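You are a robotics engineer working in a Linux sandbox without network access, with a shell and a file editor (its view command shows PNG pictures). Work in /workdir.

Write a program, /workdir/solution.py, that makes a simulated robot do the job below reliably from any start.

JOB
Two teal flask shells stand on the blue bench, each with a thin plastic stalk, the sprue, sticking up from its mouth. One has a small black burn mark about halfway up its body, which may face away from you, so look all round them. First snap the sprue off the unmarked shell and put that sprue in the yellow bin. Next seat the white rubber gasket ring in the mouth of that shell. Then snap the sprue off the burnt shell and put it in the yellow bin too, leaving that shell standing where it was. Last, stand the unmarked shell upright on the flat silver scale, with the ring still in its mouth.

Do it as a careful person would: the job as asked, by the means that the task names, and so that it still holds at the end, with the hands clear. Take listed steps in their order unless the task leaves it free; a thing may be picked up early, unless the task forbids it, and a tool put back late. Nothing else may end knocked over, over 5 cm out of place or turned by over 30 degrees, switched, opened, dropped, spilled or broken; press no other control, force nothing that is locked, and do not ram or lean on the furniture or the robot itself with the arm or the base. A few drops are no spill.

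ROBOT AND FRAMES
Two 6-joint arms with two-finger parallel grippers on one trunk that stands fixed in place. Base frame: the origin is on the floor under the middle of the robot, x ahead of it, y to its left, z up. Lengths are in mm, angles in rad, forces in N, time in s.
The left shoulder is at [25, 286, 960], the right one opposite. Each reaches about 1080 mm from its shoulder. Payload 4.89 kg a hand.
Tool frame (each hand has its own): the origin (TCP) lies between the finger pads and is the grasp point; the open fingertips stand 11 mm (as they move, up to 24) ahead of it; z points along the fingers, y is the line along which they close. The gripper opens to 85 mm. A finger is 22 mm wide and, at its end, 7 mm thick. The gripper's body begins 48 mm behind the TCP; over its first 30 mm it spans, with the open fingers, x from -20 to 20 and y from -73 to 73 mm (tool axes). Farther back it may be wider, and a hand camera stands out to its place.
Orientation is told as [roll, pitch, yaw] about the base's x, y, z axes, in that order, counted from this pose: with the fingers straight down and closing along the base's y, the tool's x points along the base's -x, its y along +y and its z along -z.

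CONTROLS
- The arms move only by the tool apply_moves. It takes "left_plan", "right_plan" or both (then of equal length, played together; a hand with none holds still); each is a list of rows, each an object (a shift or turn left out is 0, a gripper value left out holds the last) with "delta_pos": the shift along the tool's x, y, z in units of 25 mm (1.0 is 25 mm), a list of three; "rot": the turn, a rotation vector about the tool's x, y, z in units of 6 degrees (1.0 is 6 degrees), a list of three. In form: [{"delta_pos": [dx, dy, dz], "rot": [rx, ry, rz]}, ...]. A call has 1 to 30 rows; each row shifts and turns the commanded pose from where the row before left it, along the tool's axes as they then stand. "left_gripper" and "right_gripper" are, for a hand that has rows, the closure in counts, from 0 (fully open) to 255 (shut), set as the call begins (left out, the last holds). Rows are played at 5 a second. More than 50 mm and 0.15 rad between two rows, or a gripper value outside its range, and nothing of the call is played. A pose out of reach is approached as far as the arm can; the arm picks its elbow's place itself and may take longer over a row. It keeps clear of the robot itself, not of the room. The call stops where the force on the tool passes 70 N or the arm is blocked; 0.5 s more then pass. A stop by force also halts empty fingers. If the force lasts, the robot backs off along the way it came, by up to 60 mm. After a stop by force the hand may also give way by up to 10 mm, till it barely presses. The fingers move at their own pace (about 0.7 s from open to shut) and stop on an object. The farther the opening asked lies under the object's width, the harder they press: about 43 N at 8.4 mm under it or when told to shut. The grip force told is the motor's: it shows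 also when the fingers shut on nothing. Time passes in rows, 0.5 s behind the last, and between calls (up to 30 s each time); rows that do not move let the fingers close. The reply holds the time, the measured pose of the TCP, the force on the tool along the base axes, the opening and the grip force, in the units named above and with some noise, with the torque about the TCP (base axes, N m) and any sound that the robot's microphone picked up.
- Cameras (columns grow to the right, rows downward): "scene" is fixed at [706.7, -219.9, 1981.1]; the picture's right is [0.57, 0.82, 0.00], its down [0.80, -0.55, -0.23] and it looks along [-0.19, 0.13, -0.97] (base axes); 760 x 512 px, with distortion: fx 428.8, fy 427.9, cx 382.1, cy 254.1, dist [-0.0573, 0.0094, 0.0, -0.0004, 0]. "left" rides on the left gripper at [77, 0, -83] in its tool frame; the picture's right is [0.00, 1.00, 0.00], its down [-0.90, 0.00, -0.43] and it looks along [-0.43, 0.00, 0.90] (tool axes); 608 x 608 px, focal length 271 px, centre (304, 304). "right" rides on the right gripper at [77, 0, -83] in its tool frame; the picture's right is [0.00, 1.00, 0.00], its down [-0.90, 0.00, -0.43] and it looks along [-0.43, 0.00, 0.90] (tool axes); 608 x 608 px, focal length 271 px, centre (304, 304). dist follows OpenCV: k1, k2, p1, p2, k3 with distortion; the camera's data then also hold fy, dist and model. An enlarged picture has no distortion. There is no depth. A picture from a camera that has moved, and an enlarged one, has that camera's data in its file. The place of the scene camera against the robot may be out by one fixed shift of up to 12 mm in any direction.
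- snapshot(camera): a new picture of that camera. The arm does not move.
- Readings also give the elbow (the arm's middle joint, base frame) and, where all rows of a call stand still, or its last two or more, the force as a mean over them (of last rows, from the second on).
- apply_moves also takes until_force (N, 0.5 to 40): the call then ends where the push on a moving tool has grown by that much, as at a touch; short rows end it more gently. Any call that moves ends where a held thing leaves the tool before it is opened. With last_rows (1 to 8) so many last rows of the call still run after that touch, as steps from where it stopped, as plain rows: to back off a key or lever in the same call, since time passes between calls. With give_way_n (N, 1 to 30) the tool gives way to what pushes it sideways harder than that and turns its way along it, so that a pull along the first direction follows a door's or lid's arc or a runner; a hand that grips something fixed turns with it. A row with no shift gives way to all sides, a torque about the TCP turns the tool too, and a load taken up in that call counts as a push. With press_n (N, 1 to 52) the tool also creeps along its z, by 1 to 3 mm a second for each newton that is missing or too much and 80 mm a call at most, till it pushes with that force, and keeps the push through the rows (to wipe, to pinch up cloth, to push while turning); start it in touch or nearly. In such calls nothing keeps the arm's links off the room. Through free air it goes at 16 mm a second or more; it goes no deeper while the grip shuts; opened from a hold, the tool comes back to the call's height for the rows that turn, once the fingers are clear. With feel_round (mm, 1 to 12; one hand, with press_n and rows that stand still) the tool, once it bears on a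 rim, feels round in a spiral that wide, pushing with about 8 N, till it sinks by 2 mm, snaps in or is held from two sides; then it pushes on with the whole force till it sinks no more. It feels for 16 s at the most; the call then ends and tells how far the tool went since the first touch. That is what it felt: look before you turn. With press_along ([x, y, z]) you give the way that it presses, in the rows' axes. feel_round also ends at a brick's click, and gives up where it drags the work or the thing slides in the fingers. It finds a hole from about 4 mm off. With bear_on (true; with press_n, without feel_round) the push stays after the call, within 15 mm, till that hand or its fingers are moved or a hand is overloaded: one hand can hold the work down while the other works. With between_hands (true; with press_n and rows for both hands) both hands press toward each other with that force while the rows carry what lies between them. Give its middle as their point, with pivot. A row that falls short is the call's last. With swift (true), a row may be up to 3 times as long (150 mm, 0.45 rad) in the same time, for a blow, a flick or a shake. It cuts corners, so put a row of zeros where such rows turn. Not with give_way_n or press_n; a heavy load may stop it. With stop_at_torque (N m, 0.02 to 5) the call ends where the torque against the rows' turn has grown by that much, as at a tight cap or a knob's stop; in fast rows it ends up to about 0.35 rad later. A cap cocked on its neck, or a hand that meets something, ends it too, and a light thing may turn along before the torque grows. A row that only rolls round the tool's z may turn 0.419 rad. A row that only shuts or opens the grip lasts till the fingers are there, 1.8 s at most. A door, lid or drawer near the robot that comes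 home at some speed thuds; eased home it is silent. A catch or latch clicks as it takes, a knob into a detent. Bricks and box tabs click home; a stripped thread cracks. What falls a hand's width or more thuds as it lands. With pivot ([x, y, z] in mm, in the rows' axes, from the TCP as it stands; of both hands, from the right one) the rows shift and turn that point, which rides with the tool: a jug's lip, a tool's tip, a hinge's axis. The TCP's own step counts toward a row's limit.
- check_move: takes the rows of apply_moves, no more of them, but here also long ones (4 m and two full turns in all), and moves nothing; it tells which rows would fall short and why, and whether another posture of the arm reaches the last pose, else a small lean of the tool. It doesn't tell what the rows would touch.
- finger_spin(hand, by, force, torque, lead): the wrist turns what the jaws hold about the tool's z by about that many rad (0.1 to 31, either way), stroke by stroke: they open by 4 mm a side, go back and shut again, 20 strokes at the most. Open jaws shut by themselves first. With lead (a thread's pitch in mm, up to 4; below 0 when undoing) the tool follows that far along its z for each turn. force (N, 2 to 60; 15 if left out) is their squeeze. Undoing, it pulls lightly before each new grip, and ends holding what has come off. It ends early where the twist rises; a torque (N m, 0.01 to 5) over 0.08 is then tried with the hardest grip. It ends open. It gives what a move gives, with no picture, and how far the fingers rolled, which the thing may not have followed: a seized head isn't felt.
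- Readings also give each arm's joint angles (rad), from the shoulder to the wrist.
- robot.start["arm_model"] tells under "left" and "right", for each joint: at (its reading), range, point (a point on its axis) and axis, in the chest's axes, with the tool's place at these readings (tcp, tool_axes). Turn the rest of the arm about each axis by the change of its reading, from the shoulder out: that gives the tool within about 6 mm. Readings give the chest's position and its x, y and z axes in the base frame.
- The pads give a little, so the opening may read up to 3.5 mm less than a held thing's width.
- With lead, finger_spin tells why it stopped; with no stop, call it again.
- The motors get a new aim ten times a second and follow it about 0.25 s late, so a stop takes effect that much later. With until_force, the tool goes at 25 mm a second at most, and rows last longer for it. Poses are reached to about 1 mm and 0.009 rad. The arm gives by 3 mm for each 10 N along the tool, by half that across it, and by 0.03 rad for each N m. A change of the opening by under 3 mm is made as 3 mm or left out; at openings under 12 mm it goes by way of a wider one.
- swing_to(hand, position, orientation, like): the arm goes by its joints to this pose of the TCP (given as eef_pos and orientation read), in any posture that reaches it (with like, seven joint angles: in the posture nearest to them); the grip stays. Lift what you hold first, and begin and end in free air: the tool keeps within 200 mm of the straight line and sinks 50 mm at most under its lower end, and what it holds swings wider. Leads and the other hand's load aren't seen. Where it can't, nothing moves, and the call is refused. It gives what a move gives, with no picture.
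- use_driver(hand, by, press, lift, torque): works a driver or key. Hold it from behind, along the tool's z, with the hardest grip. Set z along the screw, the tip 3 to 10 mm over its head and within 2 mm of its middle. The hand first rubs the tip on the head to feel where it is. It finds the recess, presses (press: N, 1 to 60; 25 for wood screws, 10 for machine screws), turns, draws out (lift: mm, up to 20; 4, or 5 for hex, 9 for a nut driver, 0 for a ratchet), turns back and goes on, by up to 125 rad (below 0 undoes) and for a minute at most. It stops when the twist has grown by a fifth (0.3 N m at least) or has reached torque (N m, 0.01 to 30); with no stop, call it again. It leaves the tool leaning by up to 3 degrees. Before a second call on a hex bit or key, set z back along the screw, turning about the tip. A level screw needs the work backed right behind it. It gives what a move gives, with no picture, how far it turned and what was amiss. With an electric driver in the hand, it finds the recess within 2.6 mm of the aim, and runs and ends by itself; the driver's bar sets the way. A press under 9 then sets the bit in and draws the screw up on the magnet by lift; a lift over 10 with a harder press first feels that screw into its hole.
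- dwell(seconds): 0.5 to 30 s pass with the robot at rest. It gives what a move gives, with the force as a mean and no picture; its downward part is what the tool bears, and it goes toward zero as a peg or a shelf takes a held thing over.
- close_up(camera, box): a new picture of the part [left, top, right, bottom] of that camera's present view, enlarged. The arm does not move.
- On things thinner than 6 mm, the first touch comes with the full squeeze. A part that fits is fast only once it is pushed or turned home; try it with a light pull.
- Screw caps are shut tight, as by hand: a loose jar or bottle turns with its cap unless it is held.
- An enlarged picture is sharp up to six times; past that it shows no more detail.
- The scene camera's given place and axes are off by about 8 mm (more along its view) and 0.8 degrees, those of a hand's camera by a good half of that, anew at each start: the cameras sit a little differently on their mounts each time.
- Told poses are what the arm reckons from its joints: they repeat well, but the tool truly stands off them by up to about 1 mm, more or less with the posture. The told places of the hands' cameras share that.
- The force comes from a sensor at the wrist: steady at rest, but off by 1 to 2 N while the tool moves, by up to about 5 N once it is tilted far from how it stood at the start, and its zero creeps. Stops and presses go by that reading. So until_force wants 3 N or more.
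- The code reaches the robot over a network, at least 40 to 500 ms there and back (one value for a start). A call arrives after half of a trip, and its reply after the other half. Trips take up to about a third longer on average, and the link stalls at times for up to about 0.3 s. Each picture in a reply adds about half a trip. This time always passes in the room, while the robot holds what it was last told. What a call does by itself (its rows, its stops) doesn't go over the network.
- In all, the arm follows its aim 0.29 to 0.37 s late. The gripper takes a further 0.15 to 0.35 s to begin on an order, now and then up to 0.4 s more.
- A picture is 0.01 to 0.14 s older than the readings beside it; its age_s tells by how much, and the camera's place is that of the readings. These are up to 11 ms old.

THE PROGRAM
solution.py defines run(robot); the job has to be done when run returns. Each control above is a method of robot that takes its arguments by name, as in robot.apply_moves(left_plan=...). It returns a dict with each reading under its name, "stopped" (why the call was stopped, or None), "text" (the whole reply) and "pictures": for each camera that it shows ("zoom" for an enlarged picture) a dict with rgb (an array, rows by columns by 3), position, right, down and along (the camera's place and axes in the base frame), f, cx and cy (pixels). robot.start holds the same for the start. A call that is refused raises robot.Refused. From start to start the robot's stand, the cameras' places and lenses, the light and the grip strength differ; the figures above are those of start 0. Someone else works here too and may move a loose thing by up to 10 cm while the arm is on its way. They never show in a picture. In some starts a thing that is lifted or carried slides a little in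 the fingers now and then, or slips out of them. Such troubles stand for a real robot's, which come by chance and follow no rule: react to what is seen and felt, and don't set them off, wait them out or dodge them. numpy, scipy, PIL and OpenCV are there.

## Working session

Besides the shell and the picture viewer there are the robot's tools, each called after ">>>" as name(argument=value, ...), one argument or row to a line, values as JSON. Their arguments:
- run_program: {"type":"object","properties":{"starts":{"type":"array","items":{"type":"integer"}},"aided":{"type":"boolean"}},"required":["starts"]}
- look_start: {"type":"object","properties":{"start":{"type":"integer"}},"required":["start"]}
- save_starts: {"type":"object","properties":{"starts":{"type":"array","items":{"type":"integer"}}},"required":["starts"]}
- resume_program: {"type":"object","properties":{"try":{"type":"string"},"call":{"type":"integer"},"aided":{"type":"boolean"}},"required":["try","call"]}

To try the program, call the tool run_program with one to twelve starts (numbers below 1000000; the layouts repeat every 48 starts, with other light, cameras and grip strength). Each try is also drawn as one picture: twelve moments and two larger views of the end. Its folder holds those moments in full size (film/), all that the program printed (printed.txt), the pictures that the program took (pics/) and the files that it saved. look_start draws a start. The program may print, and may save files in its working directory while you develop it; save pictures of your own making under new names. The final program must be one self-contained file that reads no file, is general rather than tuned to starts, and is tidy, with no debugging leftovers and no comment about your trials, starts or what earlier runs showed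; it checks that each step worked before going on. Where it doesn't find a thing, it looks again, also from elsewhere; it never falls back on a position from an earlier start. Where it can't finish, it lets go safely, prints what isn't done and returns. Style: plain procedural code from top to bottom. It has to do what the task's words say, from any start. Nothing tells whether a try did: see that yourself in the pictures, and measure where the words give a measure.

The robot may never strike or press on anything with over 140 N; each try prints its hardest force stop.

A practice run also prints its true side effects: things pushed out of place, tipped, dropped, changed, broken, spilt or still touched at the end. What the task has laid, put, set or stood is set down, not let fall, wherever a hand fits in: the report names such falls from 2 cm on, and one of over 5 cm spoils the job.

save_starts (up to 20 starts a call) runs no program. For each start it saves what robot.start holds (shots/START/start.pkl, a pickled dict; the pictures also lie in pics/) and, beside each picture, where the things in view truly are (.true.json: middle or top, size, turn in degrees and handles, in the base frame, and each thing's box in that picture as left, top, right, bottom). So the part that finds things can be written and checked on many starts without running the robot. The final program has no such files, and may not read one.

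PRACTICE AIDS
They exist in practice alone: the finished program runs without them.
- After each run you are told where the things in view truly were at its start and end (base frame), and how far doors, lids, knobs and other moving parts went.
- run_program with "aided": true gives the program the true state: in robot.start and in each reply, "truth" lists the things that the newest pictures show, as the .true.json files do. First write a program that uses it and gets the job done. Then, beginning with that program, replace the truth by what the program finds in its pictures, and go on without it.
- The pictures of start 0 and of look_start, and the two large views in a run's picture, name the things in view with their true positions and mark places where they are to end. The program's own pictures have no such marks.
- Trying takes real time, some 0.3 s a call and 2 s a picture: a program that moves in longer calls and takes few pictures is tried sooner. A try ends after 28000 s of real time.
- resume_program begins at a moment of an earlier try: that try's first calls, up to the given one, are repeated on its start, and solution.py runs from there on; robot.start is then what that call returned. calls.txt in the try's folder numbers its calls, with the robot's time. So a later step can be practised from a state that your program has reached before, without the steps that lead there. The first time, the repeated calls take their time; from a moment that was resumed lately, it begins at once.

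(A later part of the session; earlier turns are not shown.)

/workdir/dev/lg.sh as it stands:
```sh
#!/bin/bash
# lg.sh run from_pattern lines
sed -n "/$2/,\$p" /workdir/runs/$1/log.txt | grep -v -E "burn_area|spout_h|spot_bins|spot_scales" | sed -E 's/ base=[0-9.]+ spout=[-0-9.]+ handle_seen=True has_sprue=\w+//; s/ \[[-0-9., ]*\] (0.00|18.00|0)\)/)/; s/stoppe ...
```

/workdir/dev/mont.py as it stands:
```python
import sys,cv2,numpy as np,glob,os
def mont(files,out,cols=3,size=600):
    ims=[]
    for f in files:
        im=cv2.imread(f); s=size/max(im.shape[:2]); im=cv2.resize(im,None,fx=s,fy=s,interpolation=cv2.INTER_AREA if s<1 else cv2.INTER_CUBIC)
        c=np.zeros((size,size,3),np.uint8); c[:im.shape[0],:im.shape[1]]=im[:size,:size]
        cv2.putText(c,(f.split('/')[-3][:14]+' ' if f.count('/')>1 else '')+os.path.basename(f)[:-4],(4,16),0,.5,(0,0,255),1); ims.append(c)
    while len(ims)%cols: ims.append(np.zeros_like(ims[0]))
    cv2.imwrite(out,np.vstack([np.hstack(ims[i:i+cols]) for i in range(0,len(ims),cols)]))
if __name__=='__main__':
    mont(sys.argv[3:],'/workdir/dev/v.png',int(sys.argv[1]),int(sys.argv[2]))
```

```bash
cd /workdir && dev/lg.sh 063_start209 "pick_up_ring" 140 170; ls runs/063_start209/pics | grep png | tr '\n' ' '
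```

```text
 194.1 c99 pick_up_ring(left) -> None
 194.1 c100 ring_on_fingers(pic ([701.0, 400.6, 777.8],M)) -> True
 200.3 c103 find(left shell 555.00 [636.4, 200.7] 347.00) -> {xy=[636.0, 200.3] yaw=0 score=0.64}
 200.3 c104 measure_mouth(left) -> {xy=[636.6, 200.5] radius=27.04 dark=0.26}
 209.1 c110 ring_on_fingers(pic ([636.0, 200.9, 1126.6],M)) -> True
 230.5 c116 lay_ring(left {xy=[636.6, 200.5]}) -> None
 233.7 c119 find(left shell 555.00 [636.6, 200.5] 347.00) -> {xy=[640.2, 200.1] yaw=0 score=0.56}
 233.7 c120 measure_mouth(left) -> {xy=[639.7, 201.4] radius=23.00 dark=0.26}
 233.7 c120 gasket_fit({xy=[639.7, 201.4] radius=23.00 dark=0.26}) -> {cover=0.74 xy=[639.0, 201.0] radius=28.57 misfit=1.14 bulge=1.55}
 233.7 c120 across_bore({xy=[639.7, 201.4] radius=23.00 dark=0.26}) -> None
 233.7 c120 gasket_fit({xy=[639.7, 201.4] radius=23.00 dark=0.26}) -> {cover=0.74 xy=[639.0, 201.0] radius=28.57 misfit=1.14 bulge=1.55}
 233.7 c120 is_seated({xy=[639.7, 201.4] radius=23.00 dark=0.26}) -> False
 270.3 c138 press_ring(left {xy=[636.6, 200.5]}) -> None
 274.2 c141 find(left shell 555.00 [636.6, 200.5] 347.00) -> {xy=[638.2, 197.1] yaw=0 score=0.49}
 274.2 c142 measure_mouth(left) -> {xy=[639.2, 201.1] radius=23.31 dark=0.27}
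 274.2 c142 gasket_fit({xy=[639.2, 201.1] radius=23.31 dark=0.27}) -> {cover=0.56 xy=[639.3, 201.1] radius=28.18 misfit=0.93 bulge=0.52}
 274.2 c142 is_seated({xy=[639.2, 201.1] radius=23.31 dark=0.27}) -> False
 274.2 c142 gasket_fit({xy=[639.2, 201.1] radius=23.31 dark=0.27}) -> {cover=0.56 xy=[639.3, 201.1] radius=28.18 misfit=0.93 bulge=0.52}
 274.2 c142 across_bore({xy=[639.2, 201.1] radius=23.31 dark=0.27}) -> None
 274.2 c142 gasket_fit({xy=[639.2, 201.1] radius=23.31 dark=0.27}) -> {cover=0.56 xy=[639.3, 201.1] radius=28.18 misfit=0.93 bulge=0.52}
 274.2 c142 is_seated({xy=[639.2, 201.1] radius=23.31 dark=0.27}) -> False
 287.7 c148 take_ring(left ([636.6, 200.5, 1090.0],M) 44.00) -> None
 305.0 c153 touch_down(left ([702.8, 401.2, 743.0],M) 5) -> False at [702.6, 400.9, 743.3]
 311.9 c157 put_ring_down(left) -> None
 318.2 c160 find(left shell 555.00 [636.6, 200.5] 347.00) -> {xy=[638.2, 199.1] yaw=0 score=0.40}
 318.2 c161 measure_mouth(left) -> {xy=[637.1, 201.4] radius=26.95 dark=0.29}
 318.2 c161 gasket_fit({xy=[637.1, 201.4] radius=26.95 dark=0.29}) -> {cover=0.10 xy=[637.2, 200.6] radius=28.92 misfit=1.88 bulge=1.58}
 318.2 c161 across_bore({xy=[637.1, 201.4] radius=26.95 dark=0.29}) -> [636.0, 198.5, 1067.0]
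 318.2 c161 gasket_fit({xy=[637.1, 201.4] radius=26.95 dark=0.29}) -> {cover=0.10 xy=[637.2, 200.6] radius=28.92 misfit=1.88 bulge=1.58}
 318.2 c161 is_seated({xy=[637.1, 201.4] radius=26.95 dark=0.29}) -> False
 329.3 c167 take_ring(left ([636.6, 200.5, 1090.0],M) 44.00) -> None
 344.4 c172 touch_down(left ([702.8, 401.2, 743.0],M) 5) -> False at [703.3, 401.8, 742.5]
 347.6 c175 !! ['touch 4
 350.7 c176 put_ring_down(left) -> None
 357.0 c179 find(left shell 555.00 [636.6, 200.5] 347.00) -> {xy=[637.2, 205.1] yaw=0 score=0.47}
 357.0 c180 measure_mouth(left) -> {xy=[637.4, 204.7] radius=26.97 dark=0.26}
 357.0 c180 gasket_fit({xy=[637.4, 204.7] radius=26.97 dark=0.26}) -> {cover=0.24 xy=[637.3, 203.1] radius=28.10 misfit=6.05 bulge=9.16}
 357.0 c180 across_bore({xy=[637.4, 204.7] radius=26.97 dark=0.26}) -> [631.9, 195.2, 1067.0]
 357.0 c180 gasket_fit({xy=[637.4, 204.7] radius=26.97 dark=0.26}) -> {cover=0.24 xy=[637.3, 203.1] radius=28.10 misfit=6.05 bulge=9.16}
 357.0 c180 is_seated({xy=[637.4, 204.7] radius=26.97 dark=0.26}) -> False
 370.6 c187 take_ring(left ([636.6, 200.5, 1090.0],M) 44.00) -> None
 382.6 c192 !! ['touch 12
 388.6 c194 touch_down(left ([702.8, 401.2, 743.0],M) 5) -> True at [703.5, 401.0, 746.4]
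 399.8 c198 put_ring_down(left) -> None
 406.0 c201 find(left shell 555.00 [636.6, 200.5] 347.00) -> {xy=[638.2, 204.1] yaw=0 score=0.65}
 406.0 c202 measure_mouth(left) -> {xy=[638.2, 204.2] radius=26.99 dark=0.27}
 406.0 c202 gasket_fit({xy=[638.2, 204.2] radius=26.99 dark=0.27}) -> {cover=0.00 xy=[637.3, 204.1] radius=28.84 misfit=1.82 bulge=1.00}
 406.0 c202 across_bore({xy=[638.2, 204.2] radius=26.99 dark=0.27}) -> None
 408.9 c204 spot_rings(pic ([702.8, 401.2],(335.25,335.25))) -> ({xy=[696.0, 393.0] yaw=0 score=0.58})
 408.9 c204 find(left ring 555.00 [702.8, 401.2]) -> {xy=[696.0, 393.0] yaw=0 score=0.58}
 412.3 c206 spot_rings(pic ([696.0, 393.0],(55,55))) -> ({xy=[695.0, 393.5] yaw=0 score=0.61})
 427.3 c214 take_ring(left ([695.5, 393.6, 743.0],M) 39.00) -> None
 427.3 c214 pick_up_ring(left) -> None
 427.3 c215 ring_on_fingers(pic ([696.0, 393.2, 777.4],M)) -> True
 433.8 c218 find(left shell 555.00 [638.2, 204.2] 347.00) -> {xy=[637.8, 205.8] yaw=0 score=0.65}
 433.8 c219 measure_mouth(left) -> {xy=[638.1, 204.3] radius=27.02 dark=0.27}
 445.8 c225 ring_on_fingers(pic ([637.9, 204.1, 1126.6],M)) -> False
 445.8 c225 lay_ring(left {xy=[638.1, 204.3]}) -> None
 461.1 c230 touch_down(left ([696.0, 393.0, 743.0],M) 5) -> False at [695.7, 392.6, 743.2]
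 467.6 c234 put_ring_down(left) -> None
 473.1 c237 find(left shell 555.00 [638.1, 204.3] 347.00) -> {xy=[637.7, 204.9] yaw=0 score=0.63}
 473.1 c238 measure_mouth(left) -> {xy=[637.8, 204.6] radius=27.05 dark=0.26}
 473.1 c238 gasket_fit({xy=[637.8, 204.6] radius=27.05 dark=0.26}) -> {cover=0.00 xy=[637.9, 204.3] radius=29.85 misfit=1.12 bulge=1.08}
 473.1 c238 across_bore({xy=[637.8, 204.6] radius=27.05 dark=0.26}) -> None
 475.9 c240 spot_rings(pic ([696.0, 393.0],(335.25,335.25))) -> ({xy=[774.8, 518.2] yaw=0 score=0.45})
 478.4 c242 spot_rings(pic ([774.8, 518.2],(335.25,335.25))) -> ({xy=[774.0, 519.0] yaw=0 score=0.45})
 478.4 c242 find(left ring 555.00 [696.0, 393.0]) -> {xy=[774.0, 519.0] yaw=0 score=0.45}
 481.6 c244 spot_rings(pic ([774.0, 519.0],(55,55))) -> ({xy=[774.5, 516.5] yaw=0 score=0.41})
 499.5 c254 take_ring(left ([774.0, 517.4, 743.0],M) 39.00) -> None
 499.5 c254 pick_up_ring(left) -> None
 499.5 c255 ring_on_fingers(pic ([773.6, 517.6, 777.3],M)) -> True
 506.0 c258 find(left shell 555.00 [637.8, 204.6] 347.00) -> {xy=[637.4, 204.2] yaw=0 score=0.54}
 506.0 c259 measure_mouth(left) -> {xy=[637.5, 204.7] radius=26.79 dark=0.26}
 514.6 c263 ring_on_fingers(pic ([637.9, 204.9, 1126.8],M)) -> True
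 535.5 c269 lay_ring(left {xy=[637.5, 204.7]}) -> None
 539.3 c272 find(left shell 555.00 [637.5, 204.7] 347.00) -> {xy=[638.1, 204.3] yaw=0 score=0.62}
 539.3 c273 measure_mouth(left) -> {xy=[637.8, 204.6] radius=27.04 dark=0.26}
 539.3 c273 gasket_fit({xy=[637.8, 204.6] radius=27.04 dark=0.26}) -> {cover=0.00 xy=[637.8, 204.6] radius=29.66 misfit=1.57 bulge=0.21}
 539.3 c273 across_bore({xy=[637.8, 204.6] radius=27.04 dark=0.26}) -> None
 558.3 c279 put_ring_down(left) -> None
 564.6 c282 spot_rings(pic ([774.0, 519.0],(335.25,335.25))) -> ()
 568.6 c284 spot_rings(pic ((750.00,0.00),(330.00,720.00))) -> ()
 572.4 c286 spot_rings(pic ([600.0, 300.0],(335.25,335.25))) -> ()
 575.0 c288 spot_rings(pic ([600.0, 50.0],(335.25,335.25))) -> ()
 578.7 c290 spot_rings(pic ([600.0, -200.0],(335.25,335.25))) -> ()
 583.7 c292 spot_rings(pic ([780.0, 300.0],(335.25,335.25))) -> ()
 586.3 c294 spot_rings(pic ([780.0, 50.0],(335.25,335.25))) -> ()
 589.8 c296 spot_rings(pic ([780.0, -200.0],(335.25,335.25))) -> ()
 589.8 c296 find RAISED CannotFinish('the ring was not found')
 589.8 c296 pick_up_ring RAISED CannotFinish('the ring was not found')
000_left.png 000_right.png 000_scene.png 005_left.png 006_zoom.png 011_left.png 012_zoom.png 017_zoom.png 020_zoom.png 022_zoom.png 025_zoom.png 029_right.png 030_zoom.png 036_right.png 037_zoom.png 042_zoom.png 045_zoom.png 047_zoom.png 050_zoom.png 053_scene.png 056_left.png 057_zoom.png 061_left.png 065_left.png 069_zoom.png 091_left.png 102_left.png 103_zoom.png 105_left.png 106_zoom.png 108_scene.png 110_left.png 112_left.png 113_zoom.png 124_left.png 127_left.png 128_zoom.png 135_left.png 146_left.png 147_zoom.png 171_left.png 172_zoom.png 193_left.png 194_zoom.png 214_left.png 215_zoom.png 238_left.png 239_zoom.png 241_left.png 243_left.png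 244_zoom.png 253_left.png 256_left.png 257_zoom.png 264_left.png 277_left.png 278_zoom.png 280_left.png 282_left.png 284_left.png 285_zoom.png 296_left.png 299_left.png 300_zoom.png 304_left.png 314_left.png 315_zoom.png 325_left.png 327_scene.png 329_left.png 331_left.png 333_left.png 335_left.png 337_left.png 339_left.png 
```

```bash
cd /workdir && cat src/b_arm.py
```

```text
# ---------------------------------------------------------------- arm model and clearance

def other_hand(hand):
    return HANDS[hand == "left"]


def hand_for(place):
    """The hand on whose side a place lies."""
    return "left" if place[1] > 0 else "right"


def forward(cell, hand, joints):
    """Tool pose, and each joint's point and axis, at these joint angles (rad)."""
    model = cell.arms[hand]
    rotation, origin = cell.chest_axes, cell.chest
    points, axes = [], []
    for j in JOINTS:
        point, axis = np.array(model["point"][j]), np.array(model["axis"][j])
        points.append(rotation @ point + origin)
        axes.append(rotation @ axis)
        step = cv2.Rodrigues(axis * (joints[j] - model["at"][j]))[0]
        origin, rotation = origin + rotation @ (point - step @ point), rotation @ step
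    pose = rotation @ model["tcp"] + origin, rotation @ np.transpose(model["tool_axes"])
    return pose, np.array(points), np.array(axes)


def inverse(cell, hand, pose, seed=None):
    """Joint angles for the pose, well away from limits and singular postures; else None."""
    model = cell.arms[hand]
    joints = np.array(model["at"] if seed is None else seed, float)
    low, high = np.transpose(model["range"]) + [[0.1], [-0.1]]
    low[[3, 5]], high[[3, 5]] = (0.3, 0.35), (2.5, 2.8)
    for _ in range(40):
        (position, rotation), points, axes = forward(cell, hand, joints)
        error = np.r_[(pose[0] - position) / 300, rotation @ turn_between(rotation, pose[1])]
        if np.linalg.norm(error) < 1e-3:
            if seed is None:
                joints[6] = (joints[6] + np.pi) % (2 * np.pi) - np.pi
            return joints if low[6] < joints[6] < high[6] else None
        jacobian = np.vstack([np.cross(axes, position - points).T / 300, axes.T])
        step = jacobian.T @ np.linalg.solve(jacobian @ jacobian.T + 1e-3 * np.eye(6), error)
        joints[JOINTS] += step / max(1.0, np.abs(step[:5]).max() / 0.3, abs(step[5]))
        joints[JOINTS[:5]] = np.clip(joints, low, high)[JOINTS[:5]]
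    return None


def arm_balls(cell, hand, joints, opening):
    """Rows of (x, y, z, radius) that cover the arm, the gripper's body and the camera."""
    (position, rotation), points, axes = forward(cell, hand, joints)
    elbow, wrist_1, wrist_2, flange = points[2:]
    wrist_3 = flange - rotation[:, 2] * 100
    links = [(elbow, wrist_1, 45, 9), (wrist_1 + 0.15 * (wrist_1 - wrist_2), wrist_2, 44, 4),
             (wrist_2 + 0.2 * (wrist_2 - wrist_3), wrist_3, 44, 4),
             (wrist_3 - rotation[:, 2] * 20, position - rotation[:, 2] * 105, 42, 5)]
    balls = [np.c_[np.linspace(a, b, count), np.full(count, radius)] for a, b, radius, count in links]
    knuckle = 43 + 10 * opening / FULL_OPEN
    gripper = np.array([[0, 0, -75, 28], [0, knuckle, -62, 22], [0, -knuckle, -62, 22],
                        [0, knuckle - 12, -38, 20], [0, 12 - knuckle, -38, 20],
                        [*CAMERA_IN_TOOL, 24], [55, 0, -105, 24]], float)
    gripper[:, :3] = gripper[:, :3] @ rotation.T + position
    return np.vstack(balls + [gripper])


def box_distance(excess):
    """Signed distance from a solid, given by how much each coordinate exceeds its bounds."""
    return np.linalg.norm(np.maximum(excess, 0), axis=-1) + np.minimum(excess.max(axis=-1), 0)


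def shell_distance(shell, points):
    local = (points - above(shell.xy, shell.base)) @ turn(UP, shell.spout)
    radius, height = np.hypot(local[:, 0], local[:, 1]), local[:, 2]
    drums = [(BODY_R + 2, 285), (62, 310), (51, 328), (COLLAR_R, RIM_H)]
    if shell.has_sprue:
        drums.append((5, SPRUE_TOP_H))
    boxes = [((-100, 0, 188), (28, 15, 84)), ((40, 0, 357), (13, 20, 8))]
    parts = [box_distance(np.c_[radius - r, height - top]) for r, top in drums]
    parts += [box_distance(np.abs(local - middle) - half) for middle, half in boxes]
    return np.min(parts, axis=0)


def bin_distance(tub, points):
    local = (points - above(tub.xy, 0)) @ turn(UP, tub.yaw)
    wall = box_distance(np.abs(local[:, :2]) - np.array(BIN_SIZE) / 2 + 4)
    return box_distance(np.c_[np.abs(wall) - 4, local[:, 2] - BIN_H])


def gap(cell, hand, balls):
    """Least distance of a hand's balls from the bench, the bin, the shells and the other arm."""
    points = balls[:, :3]
    parts = [points[:, 2] - BENCH_Z] + [shell_distance(shell, points) for shell in cell.shells]
    other = cell.standing[other_hand(hand)]
    parts.append((np.linalg.norm(points[:, None] - other[:, :3], axis=2) - other[:, 3]).min(axis=1))
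    if cell.bin is not None:
        parts.append(bin_distance(cell.bin, points))
    return (np.min(parts, axis=0) - balls[:, 3]).min()


def clearance(cell, hand, poses, opening=FULL_OPEN, seed=None):
    """Least clearance of the arm over a run of poses; -inf if it cannot follow them."""
    least = np.inf
    for pose in poses:
        seed = inverse(cell, hand, pose, seed)
        if seed is None:
            return -np.inf
        least = min(least, gap(cell, hand, arm_balls(cell, hand, seed, opening)))
    return least


def overhead(cell, hand, pose, seed=None):
    """The pose lifted to travelling height, leant outward if the reach calls for it."""
    position = np.r_[pose[0][:2], max(pose[0][2], TRAVEL_Z)]
    outward = angle_of(position - cell.shoulder[hand])
    for lean in (0, 10, 20, 30, 40):
        lifted = position, turn(heading(outward - 90), lean) @ pose[1]
        if inverse(cell, hand, lifted, seed) is not None:
            return lifted
    return None


def way_down(cell, hand, pose, rise):
    """Poses from travelling height to the pose, of which the last rise mm are plumb."""
    near = shifted(pose, rise * UP)
    top = overhead(cell, hand, near)
    if top is None:
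        return None
    return [top] + straight(top, near) + straight(near, pose)


def best_pose(cell, hand, options, rise, opening, enough=25.0):
    """Of (pose, cost) options, the one that best trades its cost against clearance."""
    best, best_score = None, -np.inf
    for pose, cost in sorted(options, key=lambda option: option[1]):
        if enough - cost <= best_score:
            break
        room = clearance(cell, hand, [pose], opening)
        if room < 3 or min(room, enough) - cost <= best_score:
            continue
        way = way_down(cell, hand, pose, rise)
        room = clearance(cell, hand, way, opening) if way else -np.inf
        if room >= 3 and min(room, enough) - cost > best_score:
            best, best_score = pose, min(room, enough) - cost
    return best


# ---------------------------------------------------------------- moving

def tool_pose(cell, hand):
    rotation = Rotation.from_euler("xyz", cell.reading[hand + "_orientation"]).as_matrix()
    return np.array(cell.reading[hand + "_eef_pos"], float), rotation @ FINGERS_DOWN


def joints_of(cell, hand):
    return np.array(cell.reading[hand + "_joint angles"], float)


def roll_to(cell, hand, pose):
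    """How far (rad) the last joint has to turn to reach the pose; inf if it is out of reach."""
    joints = inverse(cell, hand, pose)
    return np.inf if joints is None else abs(joints[6] - joints_of(cell, hand)[6])


def opening_of(cell, hand):
    return cell.reading[hand + "_gripper_width"]


def play(cell, hand, poses, opening=None, in_touch=False, **options):
    """Lead the hand through the poses; returns the reply's text, and why it stopped if it did.

    Rows count from the commanded pose, so that is tracked, and tied to the measured one
    whenever the hand is free.
    """
    rows, last = [], cell.commanded[hand]
    for pose in poses:
        rows.append({"delta_pos": (last[1].T @ (pose[0] - last[0]) / 25).tolist(),
                     "rot": (turn_between(last[1], pose[1]) / np.radians(6)).tolist()})
        last = pose
    if opening is not None:
        options[hand + "_gripper"] = int(round(255 * max(1 - opening / FULL_OPEN, 0)))
    text, stopped = "", None
    for first in range(0, len(rows), 30):
        cell.reading = cell.robot.apply_moves(**{hand + "_plan": rows[first:first + 30]}, **options)
        text, stopped = text + cell.reading["text"], cell.reading["stopped"]
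        if stopped:
            break
    if stopped or not in_touch:
        position, rotation = tool_pose(cell, hand)
        error = turn_between(last[1], rotation)
        trust = 1.0 if np.linalg.norm(error) > 0.02 else 0.3
        last = position, last[1] @ Rotation.from_rotvec(error * trust).as_matrix()
    cell.commanded[hand] = last
    cell.standing[hand] = arm_balls(cell, hand, joints_of(cell, hand), opening_of(cell, hand))
    if hand in cell.release and (opening_of(cell, hand) < 3 or "left the tool" in (stopped or "")):
        del cell.release[hand]
        cell.dropped_at = last[0][:2]
        raise Dropped("a thing slipped out of the hand")
    return text, stopped


def move(cell, hand, pose, step=40.0, rest=0, **options):
    """Go straight to the pose and stay there for some rows."""
    return play(cell, hand, straight(cell.commanded[hand], pose, step) + [pose] * rest, **options)


def settle(cell, hand, pose, tolerance=0.6):
    """Take out what is left of the position error."""
    for _ in range(3):
        if np.linalg.norm(tool_pose(cell, hand)[0] - pose[0]) < tolerance:
            return
        move(cell, hand, pose, rest=1)


def set_jaws(cell, hand, opening, **options):
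    return play(cell, hand, [cell.commanded[hand]], opening=opening, **options)


def steady_force(cell, hand):
    cell.reading = cell.robot.dwell(seconds=0.8)
    return np.array(cell.reading[hand + "_ft_force"])


def touch_down(cell, hand, pose, force):
    """Go slowly down to the pose till the hand or its load bears on something; tells if it does."""
    free = steady_force(cell, hand)[2]
    for _ in range(TRIES):
        if not move(cell, hand, pose, step=3, until_force=force)[1]:
            return False
        move(cell, hand, shifted(cell.commanded[hand], -1.5 * UP), in_touch=True)
        if steady_force(cell, hand)[2] - free > 0.6 * force:
            return True
    return False


def let_go(cell, hand):
    set_jaws(cell, hand, cell.release.pop(hand), in_touch=True)


def by_joints(cell, hand, start, end, step=40.0):
    """Poses along the even turn of the joints from one pose to another, which passes no joint's stop."""
    first, last = inverse(cell, hand, start), inverse(cell, hand, end)
    if last is None:
        return straight(start, end, step)
    first = joints_of(cell, hand) if first is None else first
    marks = [forward(cell, hand, joints)[0] for joints in np.linspace(first, last, 60)]
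    poses, last_kept = [], start
    for mark, following in zip(marks[1:], marks[2:]):
        if len(straight(last_kept, following, step)) > 1:
            poses += straight(last_kept, mark, step)
            last_kept = mark
    return poses + straight(last_kept, end, step)


def go_unhindered(cell, hand, poses, opening=None):
    if play(cell, hand, poses, opening=opening)[1]:
        raise CannotFinish("the arm met something on its way")


def travel(cell, hand, pose, rise=0.0, step=40.0, opening=None):
    """Go to the pose over the top of things, or directly where there is ample room."""
    cell.parked.discard(hand)
    start = cell.commanded[hand]
    poses = by_joints(cell, hand, start, pose, step)
    fingers = np.array([[*position, 95.0] for position, _ in poses])
    if min(gap(cell, hand, fingers), clearance(cell, hand, poses[::2]) - 40) < 0:
        top = overhead(cell, hand, start) or shifted(start, max(TRAVEL_Z - start[0][2], 0) * UP)
        down = way_down(cell, hand, pose, rise)
        if down is None:
            raise CannotFinish("a place is out of reach")
        if start[0][2] < top[0][2] - 1:
            go_unhindered(cell, hand, straight(start, top, step))
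        poses = straight(cell.commanded[hand], top, step) + by_joints(cell, hand, top, down[0], step)
        for mark in down[1:]:
            poses += straight(poses[-1], mark, step)
    go_unhindered(cell, hand, poses, opening)
    settle(cell, hand, pose, tolerance=3.0)


def park(cell, *hands):
    """Draw each hand back to its own side, clear of the bench and of the other arm."""
    for hand in hands:
        if hand not in cell.parked:
            place = np.array([340.0, 1.3 * cell.shoulder[hand][1], TRAVEL_Z + 60])
            travel(cell, hand, (place, attitude(0)))
            cell.parked.add(hand)


def new_cell(robot):
    """All that the steps know and share; release holds, for each laden hand, the opening that frees it."""
    start = robot.start
    cell = SimpleNamespace(robot=robot, reading=start, arms=start["arm_model"],
                           chest=np.array(start["chest position"]),
                           chest_axes=np.transpose(start["chest axes"]),
                           shells=[], bin=None, ring_place=None, dropped_at=None,
                           parked=set(), release={},
                           camera_error={hand: np.zeros(3) for hand in HANDS})
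    cell.commanded = {hand: tool_pose(cell, hand) for hand in HANDS}
    cell.shoulder = {hand: forward(cell, hand, joints_of(cell, hand))[1][0] for hand in HANDS}
    cell.standing = {hand: arm_balls(cell, hand, joints_of(cell, hand), FULL_OPEN) for hand in HANDS}
    return cell
```

```bash
cd /workdir && cat src/c_look.py src/d_find.py; cat dev/trace.py
```

```text
# ---------------------------------------------------------------- cameras

def camera_axes(picture):
    return np.transpose([picture["right"], picture["down"], picture["along"]])


def project(picture, points):
    """Column and row of each point in the picture."""
    local = (points - np.asarray(picture["position"])) @ camera_axes(picture)
    flat = local[..., :2] / np.maximum(local[..., 2:], 1.0)
    k1, k2 = picture.get("dist", (0.0, 0.0))[:2]
    square = np.minimum((flat ** 2).sum(axis=-1, keepdims=True), 2.0)
    focal = picture["f"], picture.get("fy", picture["f"])
    return flat * (1 + k1 * square + k2 * square ** 2) * focal + (picture["cx"], picture["cy"])


def sample(picture, image, points):
    """The values of an image, laid over the picture, at these points; nan outside it."""
    columns, rows = np.moveaxis(project(picture, points), -1, 0)
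    return ndimage.map_coordinates(np.float32(image), [rows, columns], order=1, cval=np.nan)


def hand_camera(cell, hand, pose):
    """What the hand's camera data would be with the tool at this pose."""
    right, down, along = (pose[1] @ CAMERA_AXES).T
    return {**cell.robot.start["pictures"][hand], "position": pose[0] + pose[1] @ CAMERA_IN_TOOL,
            "right": right, "down": down, "along": along}


def take_picture(cell, hand, points=None):
    """A picture from the hand, enlarged to span the points if they are given."""
    pose = tool_pose(cell, hand)
    if points is None:
        picture = cell.robot.snapshot(camera=hand)["pictures"][hand]
    else:
        camera = hand_camera(cell, hand, pose)
        pixels = np.clip(project(camera, points).reshape(-1, 2), 0, camera["rgb"].shape[1::-1])
        box = [int(value) for value in np.r_[pixels.min(axis=0), pixels.max(axis=0)]]
        picture = cell.robot.close_up(camera=hand, box=box)["pictures"]["zoom"]
    return {**picture, "position": picture["position"] - pose[1] @ cell.camera_error[hand]}


def view_pose(cell, hand, eye, target, yaws=range(0, 360, 15), leans=(0, 15, 30, 45)):
    """A pose with the camera at the eye and the target clear of the fingers, or None."""
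    outward, options = angle_of(eye - cell.shoulder[hand]), []
    for yaw, lean in itertools.product(yaws, leans):
        rotation = attitude(yaw, lean, outward)
        sight = (target - eye) @ rotation @ CAMERA_AXES
        across, down = abs(sight[0]) / max(sight[2], 1.0), sight[1] / max(sight[2], 1.0)
        between_fingers = hand not in cell.release and across < 0.16 and -0.05 <= down < 0.36
        if between_fingers or (across < 0.7 and -0.65 < down < -0.05):
            spin = np.linalg.norm(turn_between(cell.commanded[hand][1], rotation))
            pose = eye - rotation @ CAMERA_IN_TOOL, rotation
            options.append((pose, 0.3 * lean + 2 * spin + 15 * across))
    return best_pose(cell, hand, options, 0.0, FULL_OPEN, enough=45.0)


def aim(cell, hand, eyes, target, **limits):
    """Bring the hand's camera to the first of the eyes that it can reach; tells whether it did."""
    park(cell, other_hand(hand))
    for eye in eyes:
        pose = view_pose(cell, hand, eye, target, **limits)
        if pose is not None:
            travel(cell, hand, pose, opening=None if hand in cell.release else FULL_OPEN)
            return True
    return False


def circle(centre, radius, count=36):
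    """Points of a level circle; a run of radii gives one circle for each."""
    rim = np.array([heading(angle) for angle in np.arange(count) * 360 / count])
    return centre + np.multiply.outer(radius, rim)


# ---------------------------------------------------------------- finding things in pictures

def tinted(picture, low_hue, high_hue, least_saturation=20, least_value=60):
    hue, saturation, value = np.float32(cv2.split(cv2.cvtColor(picture["rgb"], cv2.COLOR_RGB2HSV)))
    return (2 * hue > low_hue) & (2 * hue < high_hue) & (saturation > least_saturation) & (value > least_value)


def teal(picture):
    return tinted(picture, 140, 198)


def shell_coloured(picture):
    """Teal to green, or washed out: with green and blue near the most that this picture holds."""
    cool = picture["rgb"][..., 1:]
    return tinted(picture, 75, 198) | np.all(cool > 0.9 * np.percentile(cool, 99, axis=(0, 1)), axis=2)


def whiteness(picture):
    return picture["rgb"].min(axis=2) / 255


def paleness(picture):
    """Near 1 where there is no colour, and less on teal or blue."""
    red, green, _ = np.float32(cv2.split(picture["rgb"]))
    return (red + 1) / (green + 10)


def brightness(picture):
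    return picture["rgb"][..., 1] / 255


def level_grid(area, height, pixel):
    """Points that cover an area, given as middle and half sizes, at this height."""
    middle, half = area
    x, y = np.meshgrid(*[np.arange(-h, h + pixel / 2, pixel) for h in half], indexing="ij")
    return above(middle, height) + np.dstack([x, y, 0 * x])


def around(xy, reach):
    return xy, (reach, reach)


def peaks(score, grid, spacing, least):
    """Index pairs of the score's peaks that reach the least value, best first."""
    score, found = score.copy(), []
    while score.max() >= least and len(found) < 5:
        index = np.unravel_index(score.argmax(), score.shape)
        found.append(index)
        score[np.linalg.norm(grid - grid[index], axis=2) < spacing] = -np.inf
    return found


def matches(picture, image, area, height, pixel, shape, size, least, yaws=(0,)):
    """Places where a shape stands out in the image laid flat at this height, best first.

    shape(u, v) gives the zone that should be high, then those that should be low, within size
    of its middle.
    """
    grid = level_grid(area, height, pixel)
    plan = sample(picture, image, grid)
    offsets = level_grid(around((0, 0), pixel * np.ceil(size / pixel)), 0, pixel)
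    scores = []
    for yaw in yaws:
        zones = shape(offsets @ heading(yaw), offsets @ heading(yaw + 90))
        high, *low = [cv2.filter2D(np.nan_to_num(plan, nan=min(i, 1)), -1, np.float32(zone / zone.sum()))
                      for i, zone in enumerate(zones)]
        scores.append(high - np.max(low, axis=0))
    score, best_yaw = np.max(scores, axis=0), np.argmax(scores, axis=0)
    return [SimpleNamespace(xy=grid[index][:2], yaw=yaws[best_yaw[index]], score=score[index])
            for index in peaks(score, grid, size, least)]


def band(distance, low, high):
    return (distance >= low) & (distance < high)


def edge_circle(picture, image, centre, low, high):
    """The circle along which the image rises most steeply outward: xy, radius and misfits."""
    radii = np.arange(low, high, 0.1)
    rays = np.nan_to_num(sample(picture, image, circle(centre, radii, 90)))
    steepest = ndimage.gaussian_filter1d(rays, 4, axis=0, order=1).argmax(axis=0)
    edge = circle(centre, radii, 90)[steepest, np.arange(90), :2]
    fit = least_squares(lambda guess: np.linalg.norm(edge - guess[:2], axis=1) - guess[2],
                        [*centre[:2], np.median(radii[steepest])], loss="cauchy", f_scale=0.3)
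    return fit.x[:2], fit.x[2], fit.fun


def spot_shells(pictures, area):
    """Places where a standing shell would fill teal parts of all the pictures, best first."""
    grid = level_grid(area, 0, 12.0)
    levels = (30, 66), (120, 66), (210, 66), (290, 56), (345, 32)
    body = np.vstack([circle(height * UP, radius, 8) for height, radius in levels])
    votes = np.dstack([sample(picture, teal(picture), grid[:, :, None] + body) for picture in pictures])
    score = np.nansum(votes, axis=2) / (np.isfinite(votes).sum(axis=2) + 20)
    score = ndimage.gaussian_filter(score, 1.0)
    return [SimpleNamespace(xy=grid[index][:2], score=score[index])
            for index in peaks(score, grid, 2 * BODY_R, 0.35)]


def spot_mouths(picture, area, base=0.0):
    """Dark bores inside a light collar, at the height of a shell that stands on this base."""
    def shape(u, v):
        return band(np.hypot(u, v), BORE_R + 1, BORE_R + 6), band(np.hypot(u, v), 10, BORE_R - 3)

    found = matches(picture, np.sqrt(brightness(picture)), area, base + SEAT_H, 1.0, shape, 35, 0.12)
    return [mouth for mouth in found if np.nanmean(
        sample(picture, shell_coloured(picture), circle(above(mouth.xy, base + 320), np.array([45, 52])))) > 0.7]


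def spout_heading(picture, xy, base):
    """Where the spout points: away from the handle and along the sprue's crossbar; None if unclear."""
    image = picture["rgb"][..., 1:].min(axis=2) / 255 + 0.2 * shell_coloured(picture)
    across = np.roll(circle(0.0, 1.0, 720), 180, axis=0)

    def light_spoke(height, radii, width):
        rays = circle(above(xy, base + height), radii, 720)
        beside = width / 2 + np.array([4.0, 7.0])
        inner, left, right = [sample(picture, image, [rays + offset * across for offset in offsets]).mean(axis=0)
                              for offsets in (np.linspace(-0.35, 0.35, 4) * width, beside, -beside)]
        contrast = np.clip((inner - np.maximum(left, right)) / 0.3, -1, 1)
        return np.nansum(contrast, axis=0) / (np.isfinite(contrast).sum(axis=0) + 1)

    handle = np.roll(light_spoke(HANDLE_H, np.arange(BODY_R + 6, HANDLE_R - 3, 4), HANDLE_WIDTH), 360)
    crossbar = light_spoke(SEAT_H, np.arange(12.0, 22.0, 3), 4.0)
    best = ndimage.gaussian_filter1d(handle + (crossbar + np.roll(crossbar, 360)) / 2, 4, mode="wrap").argmax()
    return (best / 2 + 180) % 360 - 180 if handle[best] > 0.25 else None


def across_bore(mouth):
    """The middle of anything light that lies across the dark bore, or None."""
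    points = circle(mouth.seat, np.arange(2.0, 21.0), 120)
    light = sample(mouth.zoom, brightness(mouth.zoom), points) > mouth.dark
    return points[light].mean(axis=0) if light.mean() > 0.05 else None


def gasket_fit(mouth):
    """The share of the seat that white rubber covers, and that rubber's outer circle."""
    top, pale = mouth.seat + RING_H * UP, paleness(mouth.zoom)
    collar = np.nanpercentile(sample(mouth.zoom, pale, circle(top, np.array([34.5, 36.0]), 90)), 25)
    cover = np.mean(sample(mouth.zoom, pale, circle(top, 28.0, 90)) > collar + 0.15)
    xy, radius, misfit = edge_circle(mouth.zoom, -pale, top, 26, 37)
    return SimpleNamespace(cover=cover, xy=xy, radius=radius, misfit=np.percentile(np.abs(misfit), 80),
                           bulge=ndimage.median_filter(misfit, 9, mode="wrap").max())


def burn_area(picture, shell):
    """Area (mm2) of the largest dark blot, with even skin all round it, that faces the camera."""
    facing = angle_of(picture["position"] - above(shell.xy, 0))
    bearings = facing + np.degrees(np.arange(-80, 81) / BODY_R)
    skin = above(shell.xy, 0) + np.arange(105, 270)[:, None, None] * UP
    skin = skin + BODY_R * np.array([heading(bearing) for bearing in bearings])
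    plain = np.nan_to_num(sample(picture, picture["rgb"][..., 1:].mean(axis=2), skin))
    labels, count = ndimage.label(plain < 0.5 * ndimage.grey_closing(plain, size=25))
    areas = [0]
    for label in range(1, count + 1):
        blot = labels == label
        distance = ndimage.distance_transform_edt(~blot)
        dim, usual = np.percentile(plain[band(distance, 4, 9)], (10, 50))
        margin = min(distance[[0, -1]].min(), distance[:, [0, -1]].min())
        if blot.sum() < 600 and margin > 8 and dim > 0.75 * usual and plain[blot].mean() < 0.5 * usual:
            areas.append(blot.sum())
    return max(areas)


def spot_rings(picture, area):
    def shape(u, v):
        radius = np.hypot(u, v)
        return (band(radius, RING_IN_R, RING_OUT_R), band(radius, 8, RING_IN_R - 2),
                band(radius, RING_OUT_R + 3, RING_OUT_R + 10))

    return matches(picture, whiteness(picture), area, RING_H - 2, 1.5, shape, 42, 0.2)


def ring_on_fingers(picture, pose):
    """Whether white rubber shows both before and behind the fingertips, as of a ring that hangs level."""
    rubber = (paleness(picture) > 0.76) & (whiteness(picture) > 0.35)
    for side in (1, -1):
        strip = np.array([[(side * x, y, 19.0) for y in range(-8, 9, 2)] for x in range(17, 37)])
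        if sample(picture, rubber, pose[0] + strip @ pose[1].T).mean(axis=1).max() < 0.7:
            return False
    return True


def spot_sprues(picture, area):
    """Teal T shapes that lie flat; yaw leads from the crossbar along the stalk."""
    def shape(u, v):
        stalk, crossbar = band(u, -30, 32), band(u, -38, -34) & (np.abs(v) < 22)
        return (stalk & (np.abs(v) < 2)) | crossbar, stalk & band(v, 7, 12), stalk & band(v, -12, -7)

    return matches(picture, shell_coloured(picture), area, 3, 1.5, shape, 45, 0.6, np.arange(0, 360, 6))


def spot_bins(picture, area):
    """Yellow outlines of the size of the bin's rim."""
    grid = level_grid(area, BIN_H, 1.5)
    yellow = ndimage.binary_opening(sample(picture, tinted(picture, 33, 72, 80, 120), grid) > 0.5)
    labels, _ = ndimage.label(ndimage.binary_dilation(yellow, iterations=3))
    found = []
    for label in np.flatnonzero(np.bincount(labels[yellow], minlength=1) > 2500):
        xy, size, yaw = cv2.minAreaRect(np.float32(grid[yellow & (labels == label)][:, :2]))
        misfit = np.abs(np.sort(size)[::-1] - BIN_SIZE).max()
        if misfit < 70:
            found.append(SimpleNamespace(xy=np.array(xy), yaw=yaw + 90 * (size[0] < size[1]), misfit=misfit))
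    return sorted(found, key=lambda tub: tub.misfit)


def bin_floor(tub):
    return level_grid(((0, 0), np.array(BIN_SIZE) / 2 - 14), 8, 1.0) @ turn(UP, tub.yaw).T + [*tub.xy, 0]


def litter(picture, tub):
    """Each mm2 of thin things on the bin's floor, as an offset from its middle; wide patches do not count."""
    floor = np.uint8(np.nan_to_num(sample(picture, picture["rgb"][..., 2], bin_floor(tub))))
    labels, _ = ndimage.label(cv2.absdiff(floor, cv2.medianBlur(floor, 17)) > 20, np.ones((3, 3)))
    return bin_floor(tub)[(labels > 0) & (np.bincount(labels.ravel())[labels] > 60)][:, :2] - tub.xy


def new_litter(before, after):
    """Area (mm2) of the litter that lies where there was none."""
    return np.sum(KDTree(before).query(after)[0] > 4)


def display_marks(picture, plate):
    """Area (mm2) of dark print near either end of a plate, where a scale has its display."""
    areas = []
    for end in (plate.yaw, plate.yaw + 180):
        patch = level_grid(((0.39 * SCALE_SIZE[0], 0), (12, 36)), SCALE_H, 0.5) @ turn(UP, end).T
        plain = np.nan_to_num(sample(picture, brightness(picture), patch + [*plate.xy, 0]))
        areas.append((plain < 0.72 * ndimage.grey_closing(plain, size=24)).sum() / 4)
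    return max(areas)


def spot_plates(picture, area):
    """Plates of the scale's size that are less blue, or lighter, than the bench on all four sides."""
    pixel = area[1][1] / 160

    def shape(u, v):
        distance = np.maximum(np.abs(u) - SCALE_SIZE[0] / 2, np.abs(v) - SCALE_SIZE[1] / 2)
        sides = u > SCALE_SIZE[0] / 2, u < -SCALE_SIZE[0] / 2, v > SCALE_SIZE[1] / 2, v < -SCALE_SIZE[1] / 2
        return [band(distance, -4 * pixel, 0)] + [band(distance, 0, 4 * pixel) & side for side in sides]

    red, _, blue = np.float32(cv2.split(picture["rgb"]))
    image = np.clip((red - blue) / (red + blue + 20), -0.3, 0.1) + np.sqrt(whiteness(picture)) / 2
    return matches(picture, image, area, SCALE_H, pixel, shape, 160, 0.13, np.arange(0, 180, 3))


def spot_scales(picture, area):
    return [plate for plate in spot_plates(picture, area) if display_marks(picture, plate) > 60]


# ================= development trace (not part of the final program)
import functools, time as _time
_LOG=[]; _CELL=[None]
def _fmt(v):
    if isinstance(v,SimpleNamespace): return '{'+' '.join(f'{k}={_fmt(x)}' for k,x in vars(v).items() if k not in('zoom','picture','seat') and not isinstance(x,dict))+'}' if not hasattr(v,'robot') else ''
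    if isinstance(v,np.ndarray): return str(np.round(v,1).tolist()) if v.size<5 else 'M'
    if isinstance(v,(float,np.floating)): return f'{v:.2f}'
    if isinstance(v,(tuple,list)): return '('+','.join(_fmt(x) for x in v[:4])+')'
    if isinstance(v,dict): return 'pic'
    if callable(v): return ''
    return str(v)
def _log(s): _LOG.append(f"{_CELL[0].reading['t'] if _CELL[0] else 0:6.1f} c{_N[0]} {s}")
_N=[0]; _COUNT={}
def _wrap(name):
    f=globals()[name]
    def g(*a,**k):
        _COUNT[name]=_COUNT.get(name,0)+1
        try: r=f(*a,**k)
        except Exception as e: _log(f'{name} RAISED {e!r}'); raise
        extra=''
        if name=='touch_down': extra=' at '+_fmt(tool_pose(a[0],a[1])[0])
        _log(f"{name}({' '.join(filter(None,map(_fmt,a)))[:90]}) -> {_fmt(r)}{extra}"); return r
    globals()[name]=g
for _n in 'take_collar find measure_mouth spout_heading stays_put calibrate look_round burn_area take_handle take_stalk break_off snap_sprue bin_pose lay_in_bin recover_sprue trim pick_up_ring ring_on_fingers lay_ring press_ring gasket_fit is_seated plan_carry carry_shell touch_down new_litter across_bore take_ring put_ring_down drag_ring spot_bins spot_scales spot_rings spot_sprues find_bin'.split(): _wrap(_n)
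class _Robot:
    def __init__(s,r): s.r=r; s.start=r.start; s.Refused=r.Refused; s.seen={}
    def __getattr__(s,n):
        def call(**k):
            _N[0]+=1; r=getattr(s.r,n)(**k)
            odd=[l for l in r['text'].split('\n') if l.startswith(('stopped','heard','the ')) or 'short' in l]
            if odd or r.get('stopped'):
                _log(f"!! {[o[:60] if 'changed' in o else o for o in odd]}")
                if (r.get('stopped') and 'changed' not in r['stopped']) or 'thud' in r['text']: print('c',_N[0],odd)
            for t in r.get('truth',[]):
                if 'centre' in t and t['name']!='sprue':
                    c=np.array(t['centre'],float)
                    if np.linalg.norm(c-s.seen.get(t['name'],c))>2: _log(f"   truth {t['name']} {t['centre']} {t.get('yaw')} {t.get('tilt')}")
                    s.seen[t['name']]=c
            return r
        return call
_new_cell=new_cell
def new_cell(robot):
    _CELL[0]=_new_cell(robot); return _CELL[0]
_run=run
def run(robot):
    try: _run(_Robot(robot))
    finally:
        open('log.txt','w').write('\n'.join(_LOG)+'\n')
        usual=dict(snap_sprue=2,recover_sprue=0,pick_up_ring=1,take_ring=1,put_ring_down=0,drag_ring=0,press_ring=1,carry_shell=1,look_round=2,find_bin=4,find=16)
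        print('t',_CELL[0].reading['t'],{k:_COUNT.get(k,0) for k in usual if _COUNT.get(k,0)!=usual[k]})
```

```bash
cd /workdir && P=runs/063_start209/pics; python3 dev/mont.py 4 480 $P/124_left.png $P/135_left.png $P/147_zoom.png $P/172_zoom.png $P/194_zoom.png $P/215_zoom.png $P/253_left.png $P/264_left.png $P/285_zoom.png $P/296_left.png $P/304_left.png $P/315_zoom.png
```

```text
(no output)
```

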